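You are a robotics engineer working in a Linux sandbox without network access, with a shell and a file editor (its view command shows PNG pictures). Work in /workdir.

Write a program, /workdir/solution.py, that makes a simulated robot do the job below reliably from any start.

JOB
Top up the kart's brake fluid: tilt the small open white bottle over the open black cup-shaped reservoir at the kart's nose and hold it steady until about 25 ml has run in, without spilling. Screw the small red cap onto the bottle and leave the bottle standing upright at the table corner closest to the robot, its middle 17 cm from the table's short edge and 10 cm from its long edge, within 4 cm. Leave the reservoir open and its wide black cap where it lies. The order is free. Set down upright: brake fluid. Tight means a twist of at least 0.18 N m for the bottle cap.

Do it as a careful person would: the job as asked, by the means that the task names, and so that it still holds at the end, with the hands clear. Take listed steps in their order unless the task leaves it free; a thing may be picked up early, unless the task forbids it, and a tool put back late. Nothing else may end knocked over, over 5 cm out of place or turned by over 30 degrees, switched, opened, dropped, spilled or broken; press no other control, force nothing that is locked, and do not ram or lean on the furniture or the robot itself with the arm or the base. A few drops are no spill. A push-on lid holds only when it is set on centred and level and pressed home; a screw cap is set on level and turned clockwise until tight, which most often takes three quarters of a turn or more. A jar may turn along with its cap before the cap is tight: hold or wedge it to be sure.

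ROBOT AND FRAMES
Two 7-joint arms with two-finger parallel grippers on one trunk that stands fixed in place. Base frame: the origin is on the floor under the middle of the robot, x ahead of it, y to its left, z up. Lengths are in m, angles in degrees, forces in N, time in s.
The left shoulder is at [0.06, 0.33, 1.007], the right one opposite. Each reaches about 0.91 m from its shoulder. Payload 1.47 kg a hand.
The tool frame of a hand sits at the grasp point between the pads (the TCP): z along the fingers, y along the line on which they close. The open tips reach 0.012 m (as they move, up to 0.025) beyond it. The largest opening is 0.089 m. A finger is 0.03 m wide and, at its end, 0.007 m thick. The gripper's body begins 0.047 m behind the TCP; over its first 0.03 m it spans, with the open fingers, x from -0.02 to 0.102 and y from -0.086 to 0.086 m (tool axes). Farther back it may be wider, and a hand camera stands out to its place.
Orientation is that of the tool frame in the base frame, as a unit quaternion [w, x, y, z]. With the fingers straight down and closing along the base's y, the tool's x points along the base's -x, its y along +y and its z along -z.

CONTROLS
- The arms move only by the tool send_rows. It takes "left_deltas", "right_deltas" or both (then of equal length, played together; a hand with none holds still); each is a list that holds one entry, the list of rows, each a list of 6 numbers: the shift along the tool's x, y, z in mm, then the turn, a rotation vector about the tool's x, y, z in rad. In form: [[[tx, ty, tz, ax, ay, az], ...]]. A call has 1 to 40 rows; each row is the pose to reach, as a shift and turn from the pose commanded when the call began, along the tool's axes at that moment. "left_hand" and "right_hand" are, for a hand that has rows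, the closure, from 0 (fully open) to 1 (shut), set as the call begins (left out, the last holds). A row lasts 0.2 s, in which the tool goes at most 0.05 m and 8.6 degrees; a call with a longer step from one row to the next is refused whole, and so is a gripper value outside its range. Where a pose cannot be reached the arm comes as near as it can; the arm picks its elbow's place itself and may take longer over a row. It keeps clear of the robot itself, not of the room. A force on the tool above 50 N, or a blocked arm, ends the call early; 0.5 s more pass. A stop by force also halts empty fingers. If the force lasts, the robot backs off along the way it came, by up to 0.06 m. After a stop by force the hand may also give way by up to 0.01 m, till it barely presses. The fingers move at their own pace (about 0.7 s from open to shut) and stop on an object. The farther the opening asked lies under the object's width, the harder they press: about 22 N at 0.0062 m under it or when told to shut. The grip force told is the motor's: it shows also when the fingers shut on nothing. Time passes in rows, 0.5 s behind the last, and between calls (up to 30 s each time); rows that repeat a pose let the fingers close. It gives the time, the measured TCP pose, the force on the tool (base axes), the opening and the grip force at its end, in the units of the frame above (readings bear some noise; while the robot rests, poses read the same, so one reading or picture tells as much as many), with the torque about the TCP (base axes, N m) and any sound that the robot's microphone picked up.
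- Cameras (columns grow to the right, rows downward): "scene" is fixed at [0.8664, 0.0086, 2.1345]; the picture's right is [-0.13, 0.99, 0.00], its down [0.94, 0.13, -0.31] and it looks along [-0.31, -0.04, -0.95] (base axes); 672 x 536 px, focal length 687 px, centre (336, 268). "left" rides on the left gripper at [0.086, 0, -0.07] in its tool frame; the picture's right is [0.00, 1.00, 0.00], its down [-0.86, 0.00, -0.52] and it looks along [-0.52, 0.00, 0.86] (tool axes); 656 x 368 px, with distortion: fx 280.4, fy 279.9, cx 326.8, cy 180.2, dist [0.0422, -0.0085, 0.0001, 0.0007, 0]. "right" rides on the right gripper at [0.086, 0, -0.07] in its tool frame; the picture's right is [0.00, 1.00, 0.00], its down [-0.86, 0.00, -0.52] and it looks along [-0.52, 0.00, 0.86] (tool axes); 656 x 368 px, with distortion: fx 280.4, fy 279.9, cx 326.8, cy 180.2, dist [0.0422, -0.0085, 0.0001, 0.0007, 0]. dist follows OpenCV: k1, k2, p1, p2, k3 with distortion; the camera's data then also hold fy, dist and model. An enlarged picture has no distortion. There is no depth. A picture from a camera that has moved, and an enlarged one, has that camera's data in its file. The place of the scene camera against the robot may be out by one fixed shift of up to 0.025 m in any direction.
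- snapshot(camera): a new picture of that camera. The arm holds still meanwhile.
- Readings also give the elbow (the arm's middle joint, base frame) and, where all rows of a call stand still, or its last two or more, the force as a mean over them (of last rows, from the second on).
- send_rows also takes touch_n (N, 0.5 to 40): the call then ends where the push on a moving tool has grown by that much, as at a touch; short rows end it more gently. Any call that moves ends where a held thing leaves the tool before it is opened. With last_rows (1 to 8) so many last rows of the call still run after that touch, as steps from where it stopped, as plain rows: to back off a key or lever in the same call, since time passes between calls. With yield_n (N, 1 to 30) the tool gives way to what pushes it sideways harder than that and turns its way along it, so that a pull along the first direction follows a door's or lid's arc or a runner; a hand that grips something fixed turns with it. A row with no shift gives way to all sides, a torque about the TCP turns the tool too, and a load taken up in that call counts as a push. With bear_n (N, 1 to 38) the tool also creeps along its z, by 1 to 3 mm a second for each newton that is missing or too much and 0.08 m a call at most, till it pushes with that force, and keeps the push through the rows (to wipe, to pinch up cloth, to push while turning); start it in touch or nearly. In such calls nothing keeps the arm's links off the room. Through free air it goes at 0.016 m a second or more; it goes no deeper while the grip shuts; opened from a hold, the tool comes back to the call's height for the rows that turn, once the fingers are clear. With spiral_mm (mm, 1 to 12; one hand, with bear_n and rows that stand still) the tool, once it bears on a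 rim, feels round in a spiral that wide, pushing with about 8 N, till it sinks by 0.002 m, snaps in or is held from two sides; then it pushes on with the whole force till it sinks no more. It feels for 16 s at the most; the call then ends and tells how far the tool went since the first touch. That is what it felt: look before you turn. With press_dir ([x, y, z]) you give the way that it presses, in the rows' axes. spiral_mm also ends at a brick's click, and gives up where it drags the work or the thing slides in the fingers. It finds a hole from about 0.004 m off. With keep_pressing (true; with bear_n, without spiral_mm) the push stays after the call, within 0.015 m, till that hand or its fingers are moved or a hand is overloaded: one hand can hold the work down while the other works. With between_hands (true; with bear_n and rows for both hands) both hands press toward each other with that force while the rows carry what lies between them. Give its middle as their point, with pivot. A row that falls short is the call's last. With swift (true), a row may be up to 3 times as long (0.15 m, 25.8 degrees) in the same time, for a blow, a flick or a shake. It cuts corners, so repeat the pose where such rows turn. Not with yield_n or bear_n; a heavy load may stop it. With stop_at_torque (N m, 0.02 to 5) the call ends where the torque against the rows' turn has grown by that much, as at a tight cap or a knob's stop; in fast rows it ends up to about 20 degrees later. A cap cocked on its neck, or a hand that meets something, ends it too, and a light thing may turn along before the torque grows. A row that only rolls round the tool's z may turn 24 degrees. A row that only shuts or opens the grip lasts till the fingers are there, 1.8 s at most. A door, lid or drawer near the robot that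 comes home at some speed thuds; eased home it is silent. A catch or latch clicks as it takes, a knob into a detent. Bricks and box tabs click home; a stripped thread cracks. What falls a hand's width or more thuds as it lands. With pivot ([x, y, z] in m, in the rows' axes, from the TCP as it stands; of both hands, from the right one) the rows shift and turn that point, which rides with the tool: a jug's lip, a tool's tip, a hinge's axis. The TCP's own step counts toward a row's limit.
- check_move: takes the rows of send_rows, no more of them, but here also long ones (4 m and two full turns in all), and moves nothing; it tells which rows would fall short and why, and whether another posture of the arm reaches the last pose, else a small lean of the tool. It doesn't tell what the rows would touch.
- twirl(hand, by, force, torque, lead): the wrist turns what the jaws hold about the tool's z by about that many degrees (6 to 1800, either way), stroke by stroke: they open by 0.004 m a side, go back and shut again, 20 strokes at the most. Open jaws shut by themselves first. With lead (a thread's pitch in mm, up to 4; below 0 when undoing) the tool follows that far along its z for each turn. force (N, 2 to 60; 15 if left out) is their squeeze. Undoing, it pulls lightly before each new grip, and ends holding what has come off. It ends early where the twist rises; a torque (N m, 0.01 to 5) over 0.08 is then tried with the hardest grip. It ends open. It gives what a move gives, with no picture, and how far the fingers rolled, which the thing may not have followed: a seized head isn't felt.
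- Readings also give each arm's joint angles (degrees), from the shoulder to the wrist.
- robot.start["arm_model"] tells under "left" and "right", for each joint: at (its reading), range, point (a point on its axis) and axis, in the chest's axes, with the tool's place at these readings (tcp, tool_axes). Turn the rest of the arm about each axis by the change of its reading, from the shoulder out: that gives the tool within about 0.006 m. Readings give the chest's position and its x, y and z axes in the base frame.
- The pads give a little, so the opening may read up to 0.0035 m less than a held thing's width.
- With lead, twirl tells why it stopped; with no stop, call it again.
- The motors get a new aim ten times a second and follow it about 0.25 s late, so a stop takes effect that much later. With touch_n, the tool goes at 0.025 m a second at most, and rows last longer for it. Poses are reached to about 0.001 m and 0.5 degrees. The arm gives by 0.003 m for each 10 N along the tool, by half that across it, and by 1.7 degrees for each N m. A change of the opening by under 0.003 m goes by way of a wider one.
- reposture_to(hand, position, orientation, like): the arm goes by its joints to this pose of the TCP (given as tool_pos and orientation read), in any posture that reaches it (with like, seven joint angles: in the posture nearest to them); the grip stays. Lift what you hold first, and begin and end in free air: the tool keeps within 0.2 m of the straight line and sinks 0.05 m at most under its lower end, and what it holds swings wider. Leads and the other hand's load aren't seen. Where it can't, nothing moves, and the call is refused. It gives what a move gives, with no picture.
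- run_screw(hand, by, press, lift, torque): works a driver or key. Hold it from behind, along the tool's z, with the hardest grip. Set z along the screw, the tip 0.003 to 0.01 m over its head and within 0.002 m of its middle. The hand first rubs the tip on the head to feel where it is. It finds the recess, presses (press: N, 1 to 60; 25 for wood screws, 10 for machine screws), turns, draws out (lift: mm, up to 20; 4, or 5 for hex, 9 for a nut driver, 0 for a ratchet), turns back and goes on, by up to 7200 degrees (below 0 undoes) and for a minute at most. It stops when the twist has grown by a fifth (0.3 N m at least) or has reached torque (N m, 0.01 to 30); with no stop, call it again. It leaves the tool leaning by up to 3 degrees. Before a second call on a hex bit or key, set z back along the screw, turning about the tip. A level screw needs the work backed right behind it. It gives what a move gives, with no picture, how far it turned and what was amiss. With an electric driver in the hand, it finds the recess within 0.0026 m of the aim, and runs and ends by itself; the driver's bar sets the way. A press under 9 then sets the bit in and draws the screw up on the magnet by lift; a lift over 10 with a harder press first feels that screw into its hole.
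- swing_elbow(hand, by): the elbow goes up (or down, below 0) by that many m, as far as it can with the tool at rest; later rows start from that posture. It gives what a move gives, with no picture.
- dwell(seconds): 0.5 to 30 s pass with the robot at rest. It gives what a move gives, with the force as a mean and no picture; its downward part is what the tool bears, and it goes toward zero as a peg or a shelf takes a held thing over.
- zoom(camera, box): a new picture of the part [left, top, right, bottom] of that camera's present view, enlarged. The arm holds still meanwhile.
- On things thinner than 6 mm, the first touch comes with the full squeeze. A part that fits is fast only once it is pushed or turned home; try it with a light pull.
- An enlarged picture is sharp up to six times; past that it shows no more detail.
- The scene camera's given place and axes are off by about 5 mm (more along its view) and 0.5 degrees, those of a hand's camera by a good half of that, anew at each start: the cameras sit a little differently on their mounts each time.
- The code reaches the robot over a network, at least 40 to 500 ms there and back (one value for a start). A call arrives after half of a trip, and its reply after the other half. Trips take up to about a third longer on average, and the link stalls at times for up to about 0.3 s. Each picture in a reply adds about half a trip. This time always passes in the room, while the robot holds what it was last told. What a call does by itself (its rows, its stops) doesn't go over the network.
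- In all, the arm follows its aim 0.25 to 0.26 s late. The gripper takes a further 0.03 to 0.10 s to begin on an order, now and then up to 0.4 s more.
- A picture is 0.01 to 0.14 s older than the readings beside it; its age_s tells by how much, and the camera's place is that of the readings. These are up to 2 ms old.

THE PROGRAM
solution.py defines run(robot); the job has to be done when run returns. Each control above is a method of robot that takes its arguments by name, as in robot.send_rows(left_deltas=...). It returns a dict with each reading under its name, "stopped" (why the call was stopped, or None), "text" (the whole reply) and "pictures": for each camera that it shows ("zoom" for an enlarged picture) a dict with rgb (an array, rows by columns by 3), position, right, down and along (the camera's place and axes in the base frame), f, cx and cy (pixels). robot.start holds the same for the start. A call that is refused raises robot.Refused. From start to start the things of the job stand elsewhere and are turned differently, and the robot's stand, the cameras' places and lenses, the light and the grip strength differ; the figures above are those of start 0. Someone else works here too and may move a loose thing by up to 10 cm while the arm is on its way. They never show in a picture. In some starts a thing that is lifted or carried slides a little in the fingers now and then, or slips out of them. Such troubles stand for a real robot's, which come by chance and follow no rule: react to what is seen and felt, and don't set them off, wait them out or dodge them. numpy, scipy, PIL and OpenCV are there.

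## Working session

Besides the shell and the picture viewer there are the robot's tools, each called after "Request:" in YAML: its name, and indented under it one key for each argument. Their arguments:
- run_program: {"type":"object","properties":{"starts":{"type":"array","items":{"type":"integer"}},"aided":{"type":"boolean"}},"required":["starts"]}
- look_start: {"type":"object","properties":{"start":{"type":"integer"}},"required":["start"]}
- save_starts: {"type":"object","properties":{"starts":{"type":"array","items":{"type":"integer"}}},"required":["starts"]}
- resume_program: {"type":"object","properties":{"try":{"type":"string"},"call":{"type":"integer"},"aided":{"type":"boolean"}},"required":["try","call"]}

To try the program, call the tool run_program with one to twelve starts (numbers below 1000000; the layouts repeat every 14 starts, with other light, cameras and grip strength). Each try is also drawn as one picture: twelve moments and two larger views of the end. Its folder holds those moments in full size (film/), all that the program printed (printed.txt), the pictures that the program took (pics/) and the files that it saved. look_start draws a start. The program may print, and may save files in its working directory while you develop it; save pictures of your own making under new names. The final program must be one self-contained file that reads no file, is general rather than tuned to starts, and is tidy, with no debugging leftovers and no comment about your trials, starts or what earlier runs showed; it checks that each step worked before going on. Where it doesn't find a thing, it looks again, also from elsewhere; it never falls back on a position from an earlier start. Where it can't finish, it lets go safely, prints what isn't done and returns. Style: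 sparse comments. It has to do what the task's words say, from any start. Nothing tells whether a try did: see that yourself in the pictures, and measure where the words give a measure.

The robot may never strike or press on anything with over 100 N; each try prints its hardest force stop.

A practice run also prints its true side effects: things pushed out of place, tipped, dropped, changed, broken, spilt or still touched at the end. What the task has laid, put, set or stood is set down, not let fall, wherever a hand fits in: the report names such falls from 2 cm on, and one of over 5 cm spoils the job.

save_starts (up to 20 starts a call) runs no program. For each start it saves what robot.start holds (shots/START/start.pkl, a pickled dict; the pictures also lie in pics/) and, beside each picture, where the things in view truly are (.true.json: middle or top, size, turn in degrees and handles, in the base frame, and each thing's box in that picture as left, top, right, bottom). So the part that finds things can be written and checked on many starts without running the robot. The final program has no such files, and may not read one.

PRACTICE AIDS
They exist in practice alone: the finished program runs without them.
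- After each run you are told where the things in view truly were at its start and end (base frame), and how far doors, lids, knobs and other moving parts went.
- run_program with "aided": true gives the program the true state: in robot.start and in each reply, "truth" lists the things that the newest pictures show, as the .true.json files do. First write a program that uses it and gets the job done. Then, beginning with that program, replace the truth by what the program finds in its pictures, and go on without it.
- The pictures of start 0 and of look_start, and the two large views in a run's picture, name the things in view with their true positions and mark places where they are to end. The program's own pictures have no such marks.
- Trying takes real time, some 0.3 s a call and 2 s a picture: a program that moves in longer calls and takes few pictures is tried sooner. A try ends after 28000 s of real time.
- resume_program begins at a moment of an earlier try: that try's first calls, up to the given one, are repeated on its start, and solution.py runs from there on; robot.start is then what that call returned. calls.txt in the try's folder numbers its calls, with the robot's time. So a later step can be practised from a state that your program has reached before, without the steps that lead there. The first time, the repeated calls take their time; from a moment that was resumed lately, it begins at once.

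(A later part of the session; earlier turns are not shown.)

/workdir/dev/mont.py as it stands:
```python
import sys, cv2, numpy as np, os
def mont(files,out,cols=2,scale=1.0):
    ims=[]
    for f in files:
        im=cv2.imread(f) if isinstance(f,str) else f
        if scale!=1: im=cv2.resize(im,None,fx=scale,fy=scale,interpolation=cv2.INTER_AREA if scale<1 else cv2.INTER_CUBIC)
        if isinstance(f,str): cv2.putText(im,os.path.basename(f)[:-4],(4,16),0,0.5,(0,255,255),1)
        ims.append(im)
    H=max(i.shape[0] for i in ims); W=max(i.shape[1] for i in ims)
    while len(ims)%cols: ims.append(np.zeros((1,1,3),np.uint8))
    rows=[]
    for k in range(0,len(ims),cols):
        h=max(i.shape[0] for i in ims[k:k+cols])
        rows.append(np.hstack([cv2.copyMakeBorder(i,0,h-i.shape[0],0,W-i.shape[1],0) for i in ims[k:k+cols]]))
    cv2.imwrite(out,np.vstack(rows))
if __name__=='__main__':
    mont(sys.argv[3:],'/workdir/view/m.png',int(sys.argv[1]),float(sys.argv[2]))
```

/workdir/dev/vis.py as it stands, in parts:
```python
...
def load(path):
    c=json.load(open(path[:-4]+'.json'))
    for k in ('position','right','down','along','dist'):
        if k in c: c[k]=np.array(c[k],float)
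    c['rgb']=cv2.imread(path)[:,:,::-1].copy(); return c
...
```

Request:
resume_program:
  try: "runs/008_start0"
  call: 45
  aided: true

```text
start 0: the program ran to its end; ended at 134 s after 26 calls; force stops 0; side effects: fluid bottle is still touched; fluid bottle/cap is still touched; picture: runs/010_start0/film.png
truly, at the start (base frame, m): brake fluid bottle middle [0.556, -0.091, 0.98], turned 40.0 degrees; brake fluid reservoir middle [0.63, 0.226, 1.152], turned -45.0 degrees; build table front strip top [0.651, -0.297, 0.92], turned -45.0 degrees; bottle cap middle [0.53, 0.092, 0.929], turned -45.0 degrees; near tie rod middle [0.701, 0.021, 1.074], turned to -0.0 degrees (shut -20.0, open 20.0); near front hub middle [0.708, -0.152, 1.09], turned to -0.0 degrees (shut 0.0, open 360.0)
truly, at the end (base frame, m): brake fluid bottle middle [0.468, -0.114, 0.981], turned 21.0 degrees; brake fluid reservoir middle [0.63, 0.226, 1.152], turned -45.0 degrees; build table front strip top [0.651, -0.297, 0.92], turned -45.0 degrees; bottle cap middle [0.466, -0.112, 1.035], turned -158.0 degrees; near front hub middle [0.708, -0.152, 1.09], turned to -0.0 degrees (shut 0.0, open 360.0); near front spindle middle [0.726, -0.086, 1.076], turned to -0.0 degrees (shut -27.0, open 27.0); near tie rod middle [0.701, 0.021, 1.074], turned to -0.0 degrees (shut -20.0, open 20.0); brake pedal middle [0.787, 0.069, 1.12], turned to -0.0 degrees (shut 0.0, open 14.0)
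truly, parts that move: near tie rod turns from -20 (shut) to 20 (open) degrees: -0 at the start, -0 to -0 on the way, -0 at the end; near front hub turns from 0 (shut) to 360 (open) degrees: -0 at the start, -0 to -0 on the way, -0 at the end; near front spindle turns from -27 (shut) to 27 (open) degrees: -0 at the start, -0 to -0 on the way, -0 at the end; brake pedal turns from 0 (shut) to 14 (open) degrees: -0 at the start, -0 to -0 on the way, -0 at the end
 -5.5] [0.18 0.16 1.01] q [17.3, -3.9, 10.5, 107.7, 0.6, 76.0, -77.2] el [0.0864, -0.3107, 1.3013] F [4.1, -0.5, 0.7] op 0.035 22.3
grip t 117.7 z [0.4665, -0.1132, 1.0495] J7 -77.2 F [4.1, -0.5, 0.7] T [-0.02, -0.17, 0.04] TL [-0.02, -0.14, -0.03] op 0.035 0.0592 cap [0.468, -0.118, 1.036] 17.0 0 b 29.0
s2 t 119.1 z [0.4681, -0.1137, 1.0492] J7 -37.4 F [6.9, -1.1, 0.5] T [-0.05, -0.22, 0.02] TL [-0.02, -0.2, -0.03] op 0.035 0.0592 cap [0.466, -0.119, 1.035] -23.0 1 b 29.0
s2 t 120.6 z [0.4694, -0.1157, 1.0493] J7 2.8 F [7.9, -2.1, 0.9] T [-0.19, -0.39, 0.05] TL [0.03, -0.26, -0.02] op 0.035 0.0592 cap [0.465, -0.118, 1.035] -63.0 1 b 29.0
s2 t 122.1 z [0.4691, -0.1167, 1.0493] J7 42.8 F [7.5, -5.1, -0.3] T [-0.2, -0.26, 0.04] TL [-0.1, -0.11, -0.03] op 0.035 0.0587 cap [0.464, -0.116, 1.035] -103.0 2 b 29.0
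  STOP send_rows stopped in row 3 (right hand): the torque grew by the amount asked; the commanded pose is now the measured one
s2 t 123.7 z [0.4677, -0.1162, 1.0495] J7 77.2 F [-2.2, 1.2, 0.2] T [0.12, 0.06, -0.14] TL [0.02, 0.16, 0.17] op 0.035 0.0583 cap [0.465, -0.112, 1.035] -137.0 4 b 25.0
fine t 124.9 z [0.4677, -0.1169, 1.0492] J7 80.3 F [-1.5, -0.7, 0.7] T [0.1, 0.07, 0.25] TL [-0.14, 0.1, -0.15] op 0.035 0.0577 cap [0.465, -0.113, 1.035] -140.0 4 b 23.0
fine t 126.1 z [0.4685, -0.1167, 1.049] J7 84.4 F [-2.4, -2.1, 0.7] T [0.03, 0.01, 0.22] TL [-0.11, 0.27, -0.25] op 0.035 0.0577 cap [0.466, -0.112, 1.035] -144.0 3 b 22.0
fine t 127.4 z [0.4689, -0.1168, 1.049] J7 88.4 F [-1.7, -2.2, 0.1] T [0.11, -0.06, 0.33] TL [-0.18, 0.16, -0.32] op 0.035 0.0575 cap [0.467, -0.112, 1.035] -148.0 3 b 22.0
fine t 128.6 z [0.4684, -0.1171, 1.0489] J7 92.0 F [-3.0, 0.0, 0.5] T [0.06, -0.09, 0.34] TL [-0.07, 0.22, -0.33] op 0.035 0.0575 cap [0.466, -0.113, 1.035] -152.0 3 b 21.0
fine t 129.8 z [0.468, -0.117, 1.0489] J7 96.2 F [-2.7, -1.3, 0.1] T [0.09, -0.06, 0.3] TL [-0.16, 0.24, -0.36] op 0.035 0.0575 cap [0.466, -0.112, 1.035] -156.0 3 b 21.0
fine t 131.0 z [0.4683, -0.1179, 1.0491] J7 100.3 F [-2.7, -2.3, 0.5] T [0.0, 0.0, 0.31] TL [-0.23, 0.24, -0.36] op 0.035 0.0575 cap [0.467, -0.112, 1.035] -157.0 3 b 22.0
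fine t 132.2 z [0.4681, -0.1182, 1.0491] J7 104.3 F [-2.9, -1.5, -1.4] T [0.05, -0.07, 0.32] TL [-0.18, 0.31, -0.32] op 0.0344 0.0575 cap [0.467, -0.112, 1.035] -157.0 3 b 21.0
fine t 133.4 z [0.4671, -0.1182, 1.049] J7 107.8 F [-2.1, -2.2, 0.1] T [0.0, -0.03, 0.61] TL [-0.22, 0.27, -0.57] op 0.0344 0.0579 cap [0.466, -0.112, 1.035] -158.0 3 b 21.0
```

```bash
cd /workdir; D=$(ls -d runs/* | tail -1); cut -c1-360 $D/printed.txt | head -80; python3 dev/mont.py 2 1 $(ls $D/pics/*.png | tail -4)
```

```text
1 t 85.3 right to [ 0.4715 -0.117   1.074 ] err [-1.2 -1.3  0.4] [ 0.08 -0.14 -0.13] q [13.8, -3.6, 13.0, 103.3, 0.8, 80.1, 56.8] el [0.0912, -0.3109, 1.302] F [-0.5, 0.9, -1.0] op 0.0346 21.8
2 t 86.3 right to [ 0.4727 -0.1157  1.073 ] err [-1.3 -1.4  0.5] [ 0.08 -0.14 -0.13] q [13.9, -3.4, 13.1, 103.2, 0.7, 80.0, 56.9] el [0.0902, -0.3114, 1.3038] F [-0.4, -0.8, 0.3] op 0.0346 22.0
hover t 86.3 z [0.4714, -0.1171, 1.0735] J7 56.9 F [-0.4, -0.8, 0.3] T [-0.02, -0.04, 0.01] TL [-0.03, -0.03, 0.03] op 0.0346 0.0592 cap [0.471, -0.117, 1.054] 122.0 0 b 30.0
  STOP send_rows stopped in row 9 (right hand): the force on the tool changed by as much as was asked; the commanded pose now lies on the row's line, as far along as the tool got
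4 t 89.3 right to [ 0.4727 -0.1157  1.045 ] err [-1.5 -1.2 11.5] [ 0.08 -0.14 -0.13] q [13.9, -3.4, 13.1, 106.0, 0.7, 77.2, 57.0] el [0.0903, -0.3124, 1.3014] F [-0.2, 0.0, 1.0] op 0.0346 21.6
touch t 89.3 z [0.4712, -0.1169, 1.0565] J7 57.0 F [-0.2, 0.0, 1.0] T [-0.01, 0.0, -0.01] TL [0.04, 0.04, -0.01] op 0.0346 0.0592 cap [0.471, -0.117, 1.037] 122.0 0 b 30.0
  TEXT send_rows ['the right tool went since the first touch: [-0.0015, 0.0001, 0.0001]']
spiral t 106.7 z [0.4697, -0.1167, 1.0565] J7 58.3 F [2.1, -3.5, 7.9] T [-0.13, 0.0, 0.02] TL [-0.12, -0.1, -0.01] op 0.0346 0.0592 cap [0.47, -0.117, 1.037] 121.0 0 b 30.0
ight_opening: 0.0346
right_grip_force: 21.9
right_joint angles: [13.8, -3.8, 13.4, 106.4, 0.5, 77.0, 58.3]
right_elbow: [0.0875, -0.3106, 1.3026]
right joints allow a turn about the tool's z of: [110.0, -230.0]
the right tool went since the first touch: [-0.0015, 0.0001, 0.0001]
chest position: [-0.0003, -0.0001, 1.0069]
chest axes: [[1.0, 0.0, 0.0001], [0.0, 1.0, 0.0001], [-0.0001, -0.0001, 1.0]]
every row is in reach
s1 t 109.5 z [0.4694, -0.1158, 1.0553] J7 162.1 F [3.3, -3.7, 6.8] T [-0.12, 0.02, 0.06] TL [-0.07, -0.08, 0.01] op 0.0346 0.0592 cap [0.47, -0.116, 1.036] 17.0 0 b 30.0
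8 t 111.5 right to [ 0.4697 -0.1167  1.0565] err [ 0.9  0.5 -1.2] [-0.    0.07  1.14] q [10.8, -3.6, 16.3, 106.3, 0.7, 77.0, 162.0] el [0.0871, -0.3122, 1.3047] F [0.5, 0.6, -0.1] op 0.0485 0.1
back t 115.3 z [0.4676, -0.1147, 1.0504] J7 -77.7 F [0.1, -0.3, 1.0] T [-0.02, -0.01, 0.0] TL [0.02, 0.05, 0.03] op 0.0485 0.0592 cap [0.471, -0.117, 1.036] 17.0 0 b 30.0
11 t 116.3 right to [ 0.4676 -0.1147  1.055 ] err [-2.7  1.9 -6.6] [0.07 0.39 1.17] q [17.3, -4.0, 10.5, 107.9, 0.6, 76.0, -77.2] el [0.0864, -0.3107, 1.3013] F [-0.3, 0.2, -1.0] op 0.0485 0.0
12 t 117.7 right to [ 0.4676 -0.1147  1.055 ] err [-1.1  1.5 -5.5] [0.18 0.16 1.01] q [17.3, -3.9, 10.5, 107.7, 0.6, 76.0, -77.2] el [0.0864, -0.3107, 1.3013] F [4.1, -0.5, 0.7] op 0.035 22.3
grip t 117.7 z [0.4665, -0.1132, 1.0495] J7 -77.2 F [4.1, -0.5, 0.7] T [-0.02, -0.17, 0.04] TL [-0.02, -0.14, -0.03] op 0.035 0.0592 cap [0.468, -0.118, 1.036] 17.0 0 b 29.0
s2 t 119.1 z [0.4681, -0.1137, 1.0492] J7 -37.4 F [6.9, -1.1, 0.5] T [-0.05, -0.22, 0.02] TL [-0.02, -0.2, -0.03] op 0.035 0.0592 cap [0.466, -0.119, 1.035] -23.0 1 b 29.0
s2 t 120.6 z [0.4694, -0.1157, 1.0493] J7 2.8 F [7.9, -2.1, 0.9] T [-0.19, -0.39, 0.05] TL [0.03, -0.26, -0.02] op 0.035 0.0592 cap [0.465, -0.118, 1.035] -63.0 1 b 29.0
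s2 t 122.1 z [0.4691, -0.1167, 1.0493] J7 42.8 F [7.5, -5.1, -0.3] T [-0.2, -0.26, 0.04] TL [-0.1, -0.11, -0.03] op 0.035 0.0587 cap [0.464, -0.116, 1.035] -103.0 2 b 29.0
  STOP send_rows stopped in row 3 (right hand): the torque grew by the amount asked; the commanded pose is now the measured one
s2 t 123.7 z [0.4677, -0.1162, 1.0495] J7 77.2 F [-2.2, 1.2, 0.2] T [0.12, 0.06, -0.14] TL [0.02, 0.16, 0.17] op 0.035 0.0583 cap [0.465, -0.112, 1.035] -137.0 4 b 25.0
fine t 124.9 z [0.4677, -0.1169, 1.0492] J7 80.3 F [-1.5, -0.7, 0.7] T [0.1, 0.07, 0.25] TL [-0.14, 0.1, -0.15] op 0.035 0.0577 cap [0.465, -0.113, 1.035] -140.0 4 b 23.0
fine t 126.1 z [0.4685, -0.1167, 1.049] J7 84.4 F [-2.4, -2.1, 0.7] T [0.03, 0.01, 0.22] TL [-0.11, 0.27, -0.25] op 0.035 0.0577 cap [0.466, -0.112, 1.035] -144.0 3 b 22.0
fine t 127.4 z [0.4689, -0.1168, 1.049] J7 88.4 F [-1.7, -2.2, 0.1] T [0.11, -0.06, 0.33] TL [-0.18, 0.16, -0.32] op 0.035 0.0575 cap [0.467, -0.112, 1.035] -148.0 3 b 22.0
fine t 128.6 z [0.4684, -0.1171, 1.0489] J7 92.0 F [-3.0, 0.0, 0.5] T [0.06, -0.09, 0.34] TL [-0.07, 0.22, -0.33] op 0.035 0.0575 cap [0.466, -0.113, 1.035] -152.0 3 b 21.0
fine t 129.8 z [0.468, -0.117, 1.0489] J7 96.2 F [-2.7, -1.3, 0.1] T [0.09, -0.06, 0.3] TL [-0.16, 0.24, -0.36] op 0.035 0.0575 cap [0.466, -0.112, 1.035] -156.0 3 b 21.0
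fine t 131.0 z [0.4683, -0.1179, 1.0491] J7 100.3 F [-2.7, -2.3, 0.5] T [0.0, 0.0, 0.31] TL [-0.23, 0.24, -0.36] op 0.035 0.0575 cap [0.467, -0.112, 1.035] -157.0 3 b 22.0
fine t 132.2 z [0.4681, -0.1182, 1.0491] J7 104.3 F [-2.9, -1.5, -1.4] T [0.05, -0.07, 0.32] TL [-0.18, 0.31, -0.32] op 0.0344 0.0575 cap [0.467, -0.112, 1.035] -157.0 3 b 21.0
fine t 133.4 z [0.4671, -0.1182, 1.049] J7 107.8 F [-2.1, -2.2, 0.1] T [0.0, -0.03, 0.61] TL [-0.22, 0.27, -0.57] op 0.0344 0.0579 cap [0.466, -0.112, 1.035] -158.0 3 b 21.0
```

View /workdir/view/m.png

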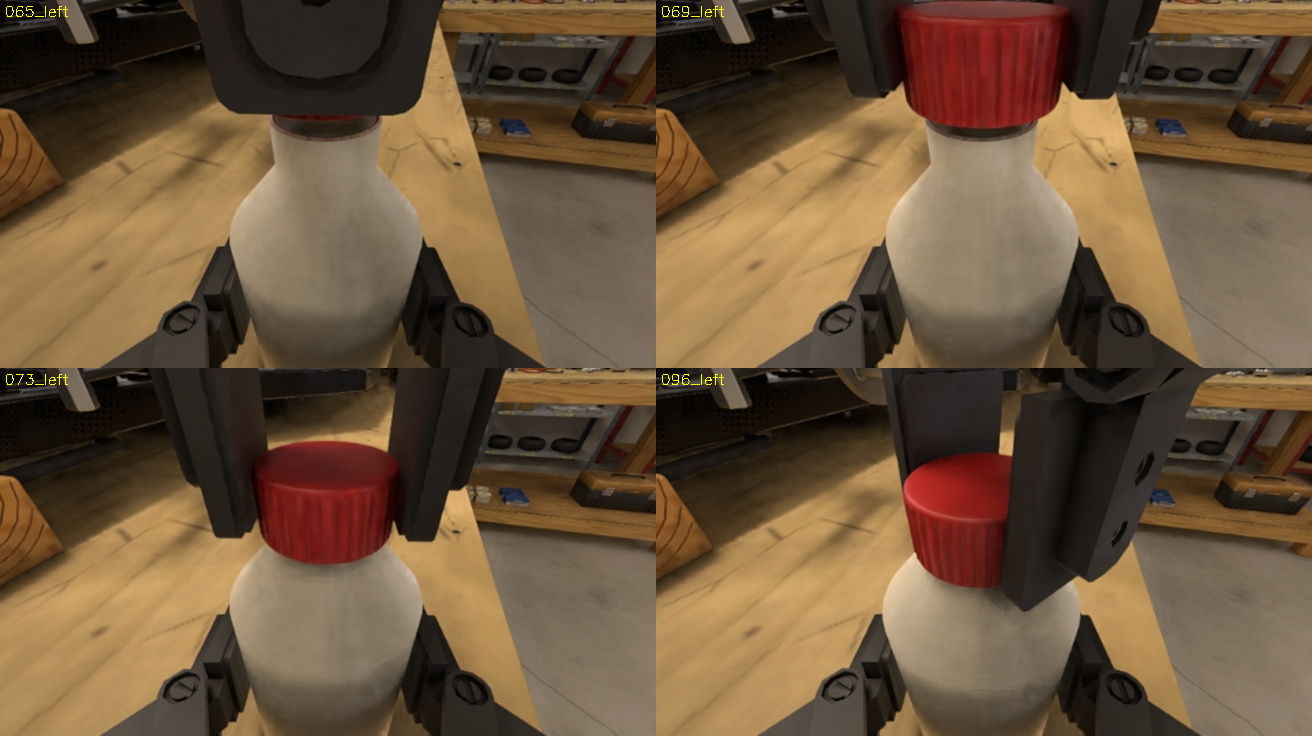

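Request:
save_starts:
  starts: [20,21,22,23,24,25,26,27,28,29,30,31,32,33,34,35,36,37,38,39]

```text
shots/20: start.pkl, pics/000_scene.true.json, pics/000_right.true.json, pics/000_left.true.json
shots/21: start.pkl, pics/000_scene.true.json, pics/000_right.true.json, pics/000_left.true.json
shots/22: start.pkl, pics/000_scene.true.json, pics/000_right.true.json, pics/000_left.true.json
shots/23: start.pkl, pics/000_scene.true.json, pics/000_right.true.json, pics/000_left.true.json
shots/24: start.pkl, pics/000_scene.true.json, pics/000_right.true.json, pics/000_left.true.json
shots/25: start.pkl, pics/000_scene.true.json, pics/000_right.true.json, pics/000_left.true.json
shots/26: start.pkl, pics/000_scene.true.json, pics/000_right.true.json, pics/000_left.true.json
shots/27: start.pkl, pics/000_scene.true.json, pics/000_right.true.json, pics/000_left.true.json
shots/28: start.pkl, pics/000_scene.true.json, pics/000_right.true.json, pics/000_left.true.json
shots/29: start.pkl, pics/000_scene.true.json, pics/000_right.true.json, pics/000_left.true.json
shots/30: start.pkl, pics/000_scene.true.json, pics/000_right.true.json, pics/000_left.true.json
shots/31: start.pkl, pics/000_scene.true.json, pics/000_right.true.json, pics/000_left.true.json
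shots/32: start.pkl, pics/000_scene.true.json, pics/000_right.true.json, pics/000_left.true.json
shots/33: start.pkl, pics/000_scene.true.json, pics/000_right.true.json, pics/000_left.true.json
shots/34: start.pkl, pics/000_scene.true.json, pics/000_right.true.json, pics/000_left.true.json
shots/35: start.pkl, pics/000_scene.true.json, pics/000_right.true.json, pics/000_left.true.json
shots/36: start.pkl, pics/000_scene.true.json, pics/000_right.true.json, pics/000_left.true.json
shots/37: start.pkl, pics/000_scene.true.json, pics/000_right.true.json, pics/000_left.true.json
shots/38: start.pkl, pics/000_scene.true.json, pics/000_right.true.json, pics/000_left.true.json
shots/39: start.pkl, pics/000_scene.true.json, pics/000_right.true.json, pics/000_left.true.json
```

Request:
save_starts:
  starts: [40,41,42,43,44,45,46,47,48,49,50,51,52,53,54,55,56,57,58,59]

```text
shots/40: start.pkl, pics/000_scene.true.json, pics/000_right.true.json, pics/000_left.true.json
shots/41: start.pkl, pics/000_scene.true.json, pics/000_right.true.json, pics/000_left.true.json
shots/42: start.pkl, pics/000_scene.true.json, pics/000_right.true.json, pics/000_left.true.json
shots/43: start.pkl, pics/000_scene.true.json, pics/000_right.true.json, pics/000_left.true.json
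shots/44: start.pkl, pics/000_scene.true.json, pics/000_right.true.json, pics/000_left.true.json
shots/45: start.pkl, pics/000_scene.true.json, pics/000_right.true.json, pics/000_left.true.json
shots/46: start.pkl, pics/000_scene.true.json, pics/000_right.true.json, pics/000_left.true.json
shots/47: start.pkl, pics/000_scene.true.json, pics/000_right.true.json, pics/000_left.true.json
shots/48: start.pkl, pics/000_scene.true.json, pics/000_right.true.json, pics/000_left.true.json
shots/49: start.pkl, pics/000_scene.true.json, pics/000_right.true.json, pics/000_left.true.json
shots/50: start.pkl, pics/000_scene.true.json, pics/000_right.true.json, pics/000_left.true.json
shots/51: start.pkl, pics/000_scene.true.json, pics/000_right.true.json, pics/000_left.true.json
shots/52: start.pkl, pics/000_scene.true.json, pics/000_right.true.json, pics/000_left.true.json
shots/53: start.pkl, pics/000_scene.true.json, pics/000_right.true.json, pics/000_left.true.json
shots/54: start.pkl, pics/000_scene.true.json, pics/000_right.true.json, pics/000_left.true.json
shots/55: start.pkl, pics/000_scene.true.json, pics/000_right.true.json, pics/000_left.true.json
shots/56: start.pkl, pics/000_scene.true.json, pics/000_right.true.json, pics/000_left.true.json
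shots/57: start.pkl, pics/000_scene.true.json, pics/000_right.true.json, pics/000_left.true.json
shots/58: start.pkl, pics/000_scene.true.json, pics/000_right.true.json, pics/000_left.true.json
shots/59: start.pkl, pics/000_scene.true.json, pics/000_right.true.json, pics/000_left.true.json
```

Request:
save_starts:
  starts: [60,61,62,63,64,65,66,67,68,69,70,71,72,73,74,75,76,77,78,79]

```text
shots/60: start.pkl, pics/000_scene.true.json, pics/000_right.true.json, pics/000_left.true.json
shots/61: start.pkl, pics/000_scene.true.json, pics/000_right.true.json, pics/000_left.true.json
shots/62: start.pkl, pics/000_scene.true.json, pics/000_right.true.json, pics/000_left.true.json
shots/63: start.pkl, pics/000_scene.true.json, pics/000_right.true.json, pics/000_left.true.json
shots/64: start.pkl, pics/000_scene.true.json, pics/000_right.true.json, pics/000_left.true.json
shots/65: start.pkl, pics/000_scene.true.json, pics/000_right.true.json, pics/000_left.true.json
shots/66: start.pkl, pics/000_scene.true.json, pics/000_right.true.json, pics/000_left.true.json
shots/67: start.pkl, pics/000_scene.true.json, pics/000_right.true.json, pics/000_left.true.json
shots/68: start.pkl, pics/000_scene.true.json, pics/000_right.true.json, pics/000_left.true.json
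shots/69: start.pkl, pics/000_scene.true.json, pics/000_right.true.json, pics/000_left.true.json
shots/70: start.pkl, pics/000_scene.true.json, pics/000_right.true.json, pics/000_left.true.json
shots/71: start.pkl, pics/000_scene.true.json, pics/000_right.true.json, pics/000_left.true.json
shots/72: start.pkl, pics/000_scene.true.json, pics/000_right.true.json, pics/000_left.true.json
shots/73: start.pkl, pics/000_scene.true.json, pics/000_right.true.json, pics/000_left.true.json
shots/74: start.pkl, pics/000_scene.true.json, pics/000_right.true.json, pics/000_left.true.json
shots/75: start.pkl, pics/000_scene.true.json, pics/000_right.true.json, pics/000_left.true.json
shots/76: start.pkl, pics/000_scene.true.json, pics/000_right.true.json, pics/000_left.true.json
shots/77: start.pkl, pics/000_scene.true.json, pics/000_right.true.json, pics/000_left.true.json
shots/78: start.pkl, pics/000_scene.true.json, pics/000_right.true.json, pics/000_left.true.json
shots/79: start.pkl, pics/000_scene.true.json, pics/000_right.true.json, pics/000_left.true.json
```

```bash
cd /workdir; python3 -c "
import pickle, numpy as np, cv2
ims=[]
for i in range(20,80):
    s=pickle.load(open(f'shots/{i}/start.pkl','rb'))
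    im=cv2.resize(s['pictures']['scene']['rgb'],None,fx=0.48,fy=0.48,interpolation=cv2.INTER_AREA)
    cv2.putText(im,str(i),(4,20),0,0.7,(255,0,0),2)
    ims.append(im)
for k,n in ((0,'a'),(30,'b')):
    g=np.vstack([np.hstack(ims[k+j:k+j+6]) for j in range(0,30,6)])
    cv2.imwrite(f'view/scenes_{n}.png',g[:,:,::-1])
S=set()
for i in range(80):
    s=pickle.load(open(f'shots/{i}/start.pkl','rb'))
    S.add(('L',tuple(np.round(s['left_joint angles'],-1)),tuple(np.round(s['left_tool_pos'],2)),tuple(np.round(s['left_orientation'],1))))
    S.add(('R',tuple(np.round(s['right_joint angles'],-1)),tuple(np.round(s['right_tool_pos'],2)),tuple(np.round(s['right_orientation'],1))))
for x in sorted(S): print(x[0],*[np.array(v) for v in x[1:]])
"
```

```text
L [-80. -30.  50.  80.  20. 110. 160.] [0.43 0.33 1.23] [0. 0. 1. 0.]
L [-70. -40.  30. 100.  20. 120. 150.] [0.33 0.33 1.23] [0. 0. 1. 0.]
L [-60. -40.  30. 100.  20. 120. 150.] [0.33 0.33 1.23] [0. 0. 1. 0.]
L [-50. -40.  30. 100.  20. 110. 150.] [0.33 0.33 1.23] [0. 0. 1. 0.]
L [  70.  -50.  -30.  100.  -30.  120. -140.] [0.33 0.33 1.23] [0. 0. 1. 0.]
L [  70.  -40.  -30.  100.  -20.  120. -150.] [0.33 0.33 1.23] [0. 0. 1. 0.]
L [  80.  -30.  -50.   80.  -20.  110. -160.] [0.43 0.33 1.23] [0. 0. 1. 0.]
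L [ 100.  -60.  -30.  100.  -40.  130. -120.] [0.33 0.33 1.23] [0. 0. 1. 0.]
L [ 100.  -40.  -50.   80.  -30.  120. -150.] [0.43 0.33 1.23] [0. 0. 1. 0.]
L [ 110.  -50.  -50.   80.  -40.  120. -140.] [0.43 0.33 1.23] [0. 0. 1. 0.]
R [-70. -40.  30. 100.  20. 120. 150.] [ 0.33 -0.33  1.23] [0. 0. 1. 0.]
R [-60. -40.  30. 100.  20. 120. 150.] [ 0.33 -0.33  1.23] [0. 0. 1. 0.]
R [-50. -40.  30. 100.  20. 110. 160.] [ 0.33 -0.33  1.23] [0. 0. 1. 0.]
R [  30.    0.    0.   30.   -0.  150. -150.] [ 0.24 -0.21  1.39] [0. 0. 1. 0.]
R [  30.    0.    0.   30.    0.  150. -150.] [ 0.25 -0.2   1.39] [0. 0. 1. 0.]
R [  50.  -40.  -30.  100.  -20.  110. -160.] [ 0.33 -0.33  1.23] [0. 0. 1. 0.]
R [  50.    0.  -20.   20.    0.  150. -150.] [ 0.25 -0.2   1.39] [0. 0. 1. 0.]
```

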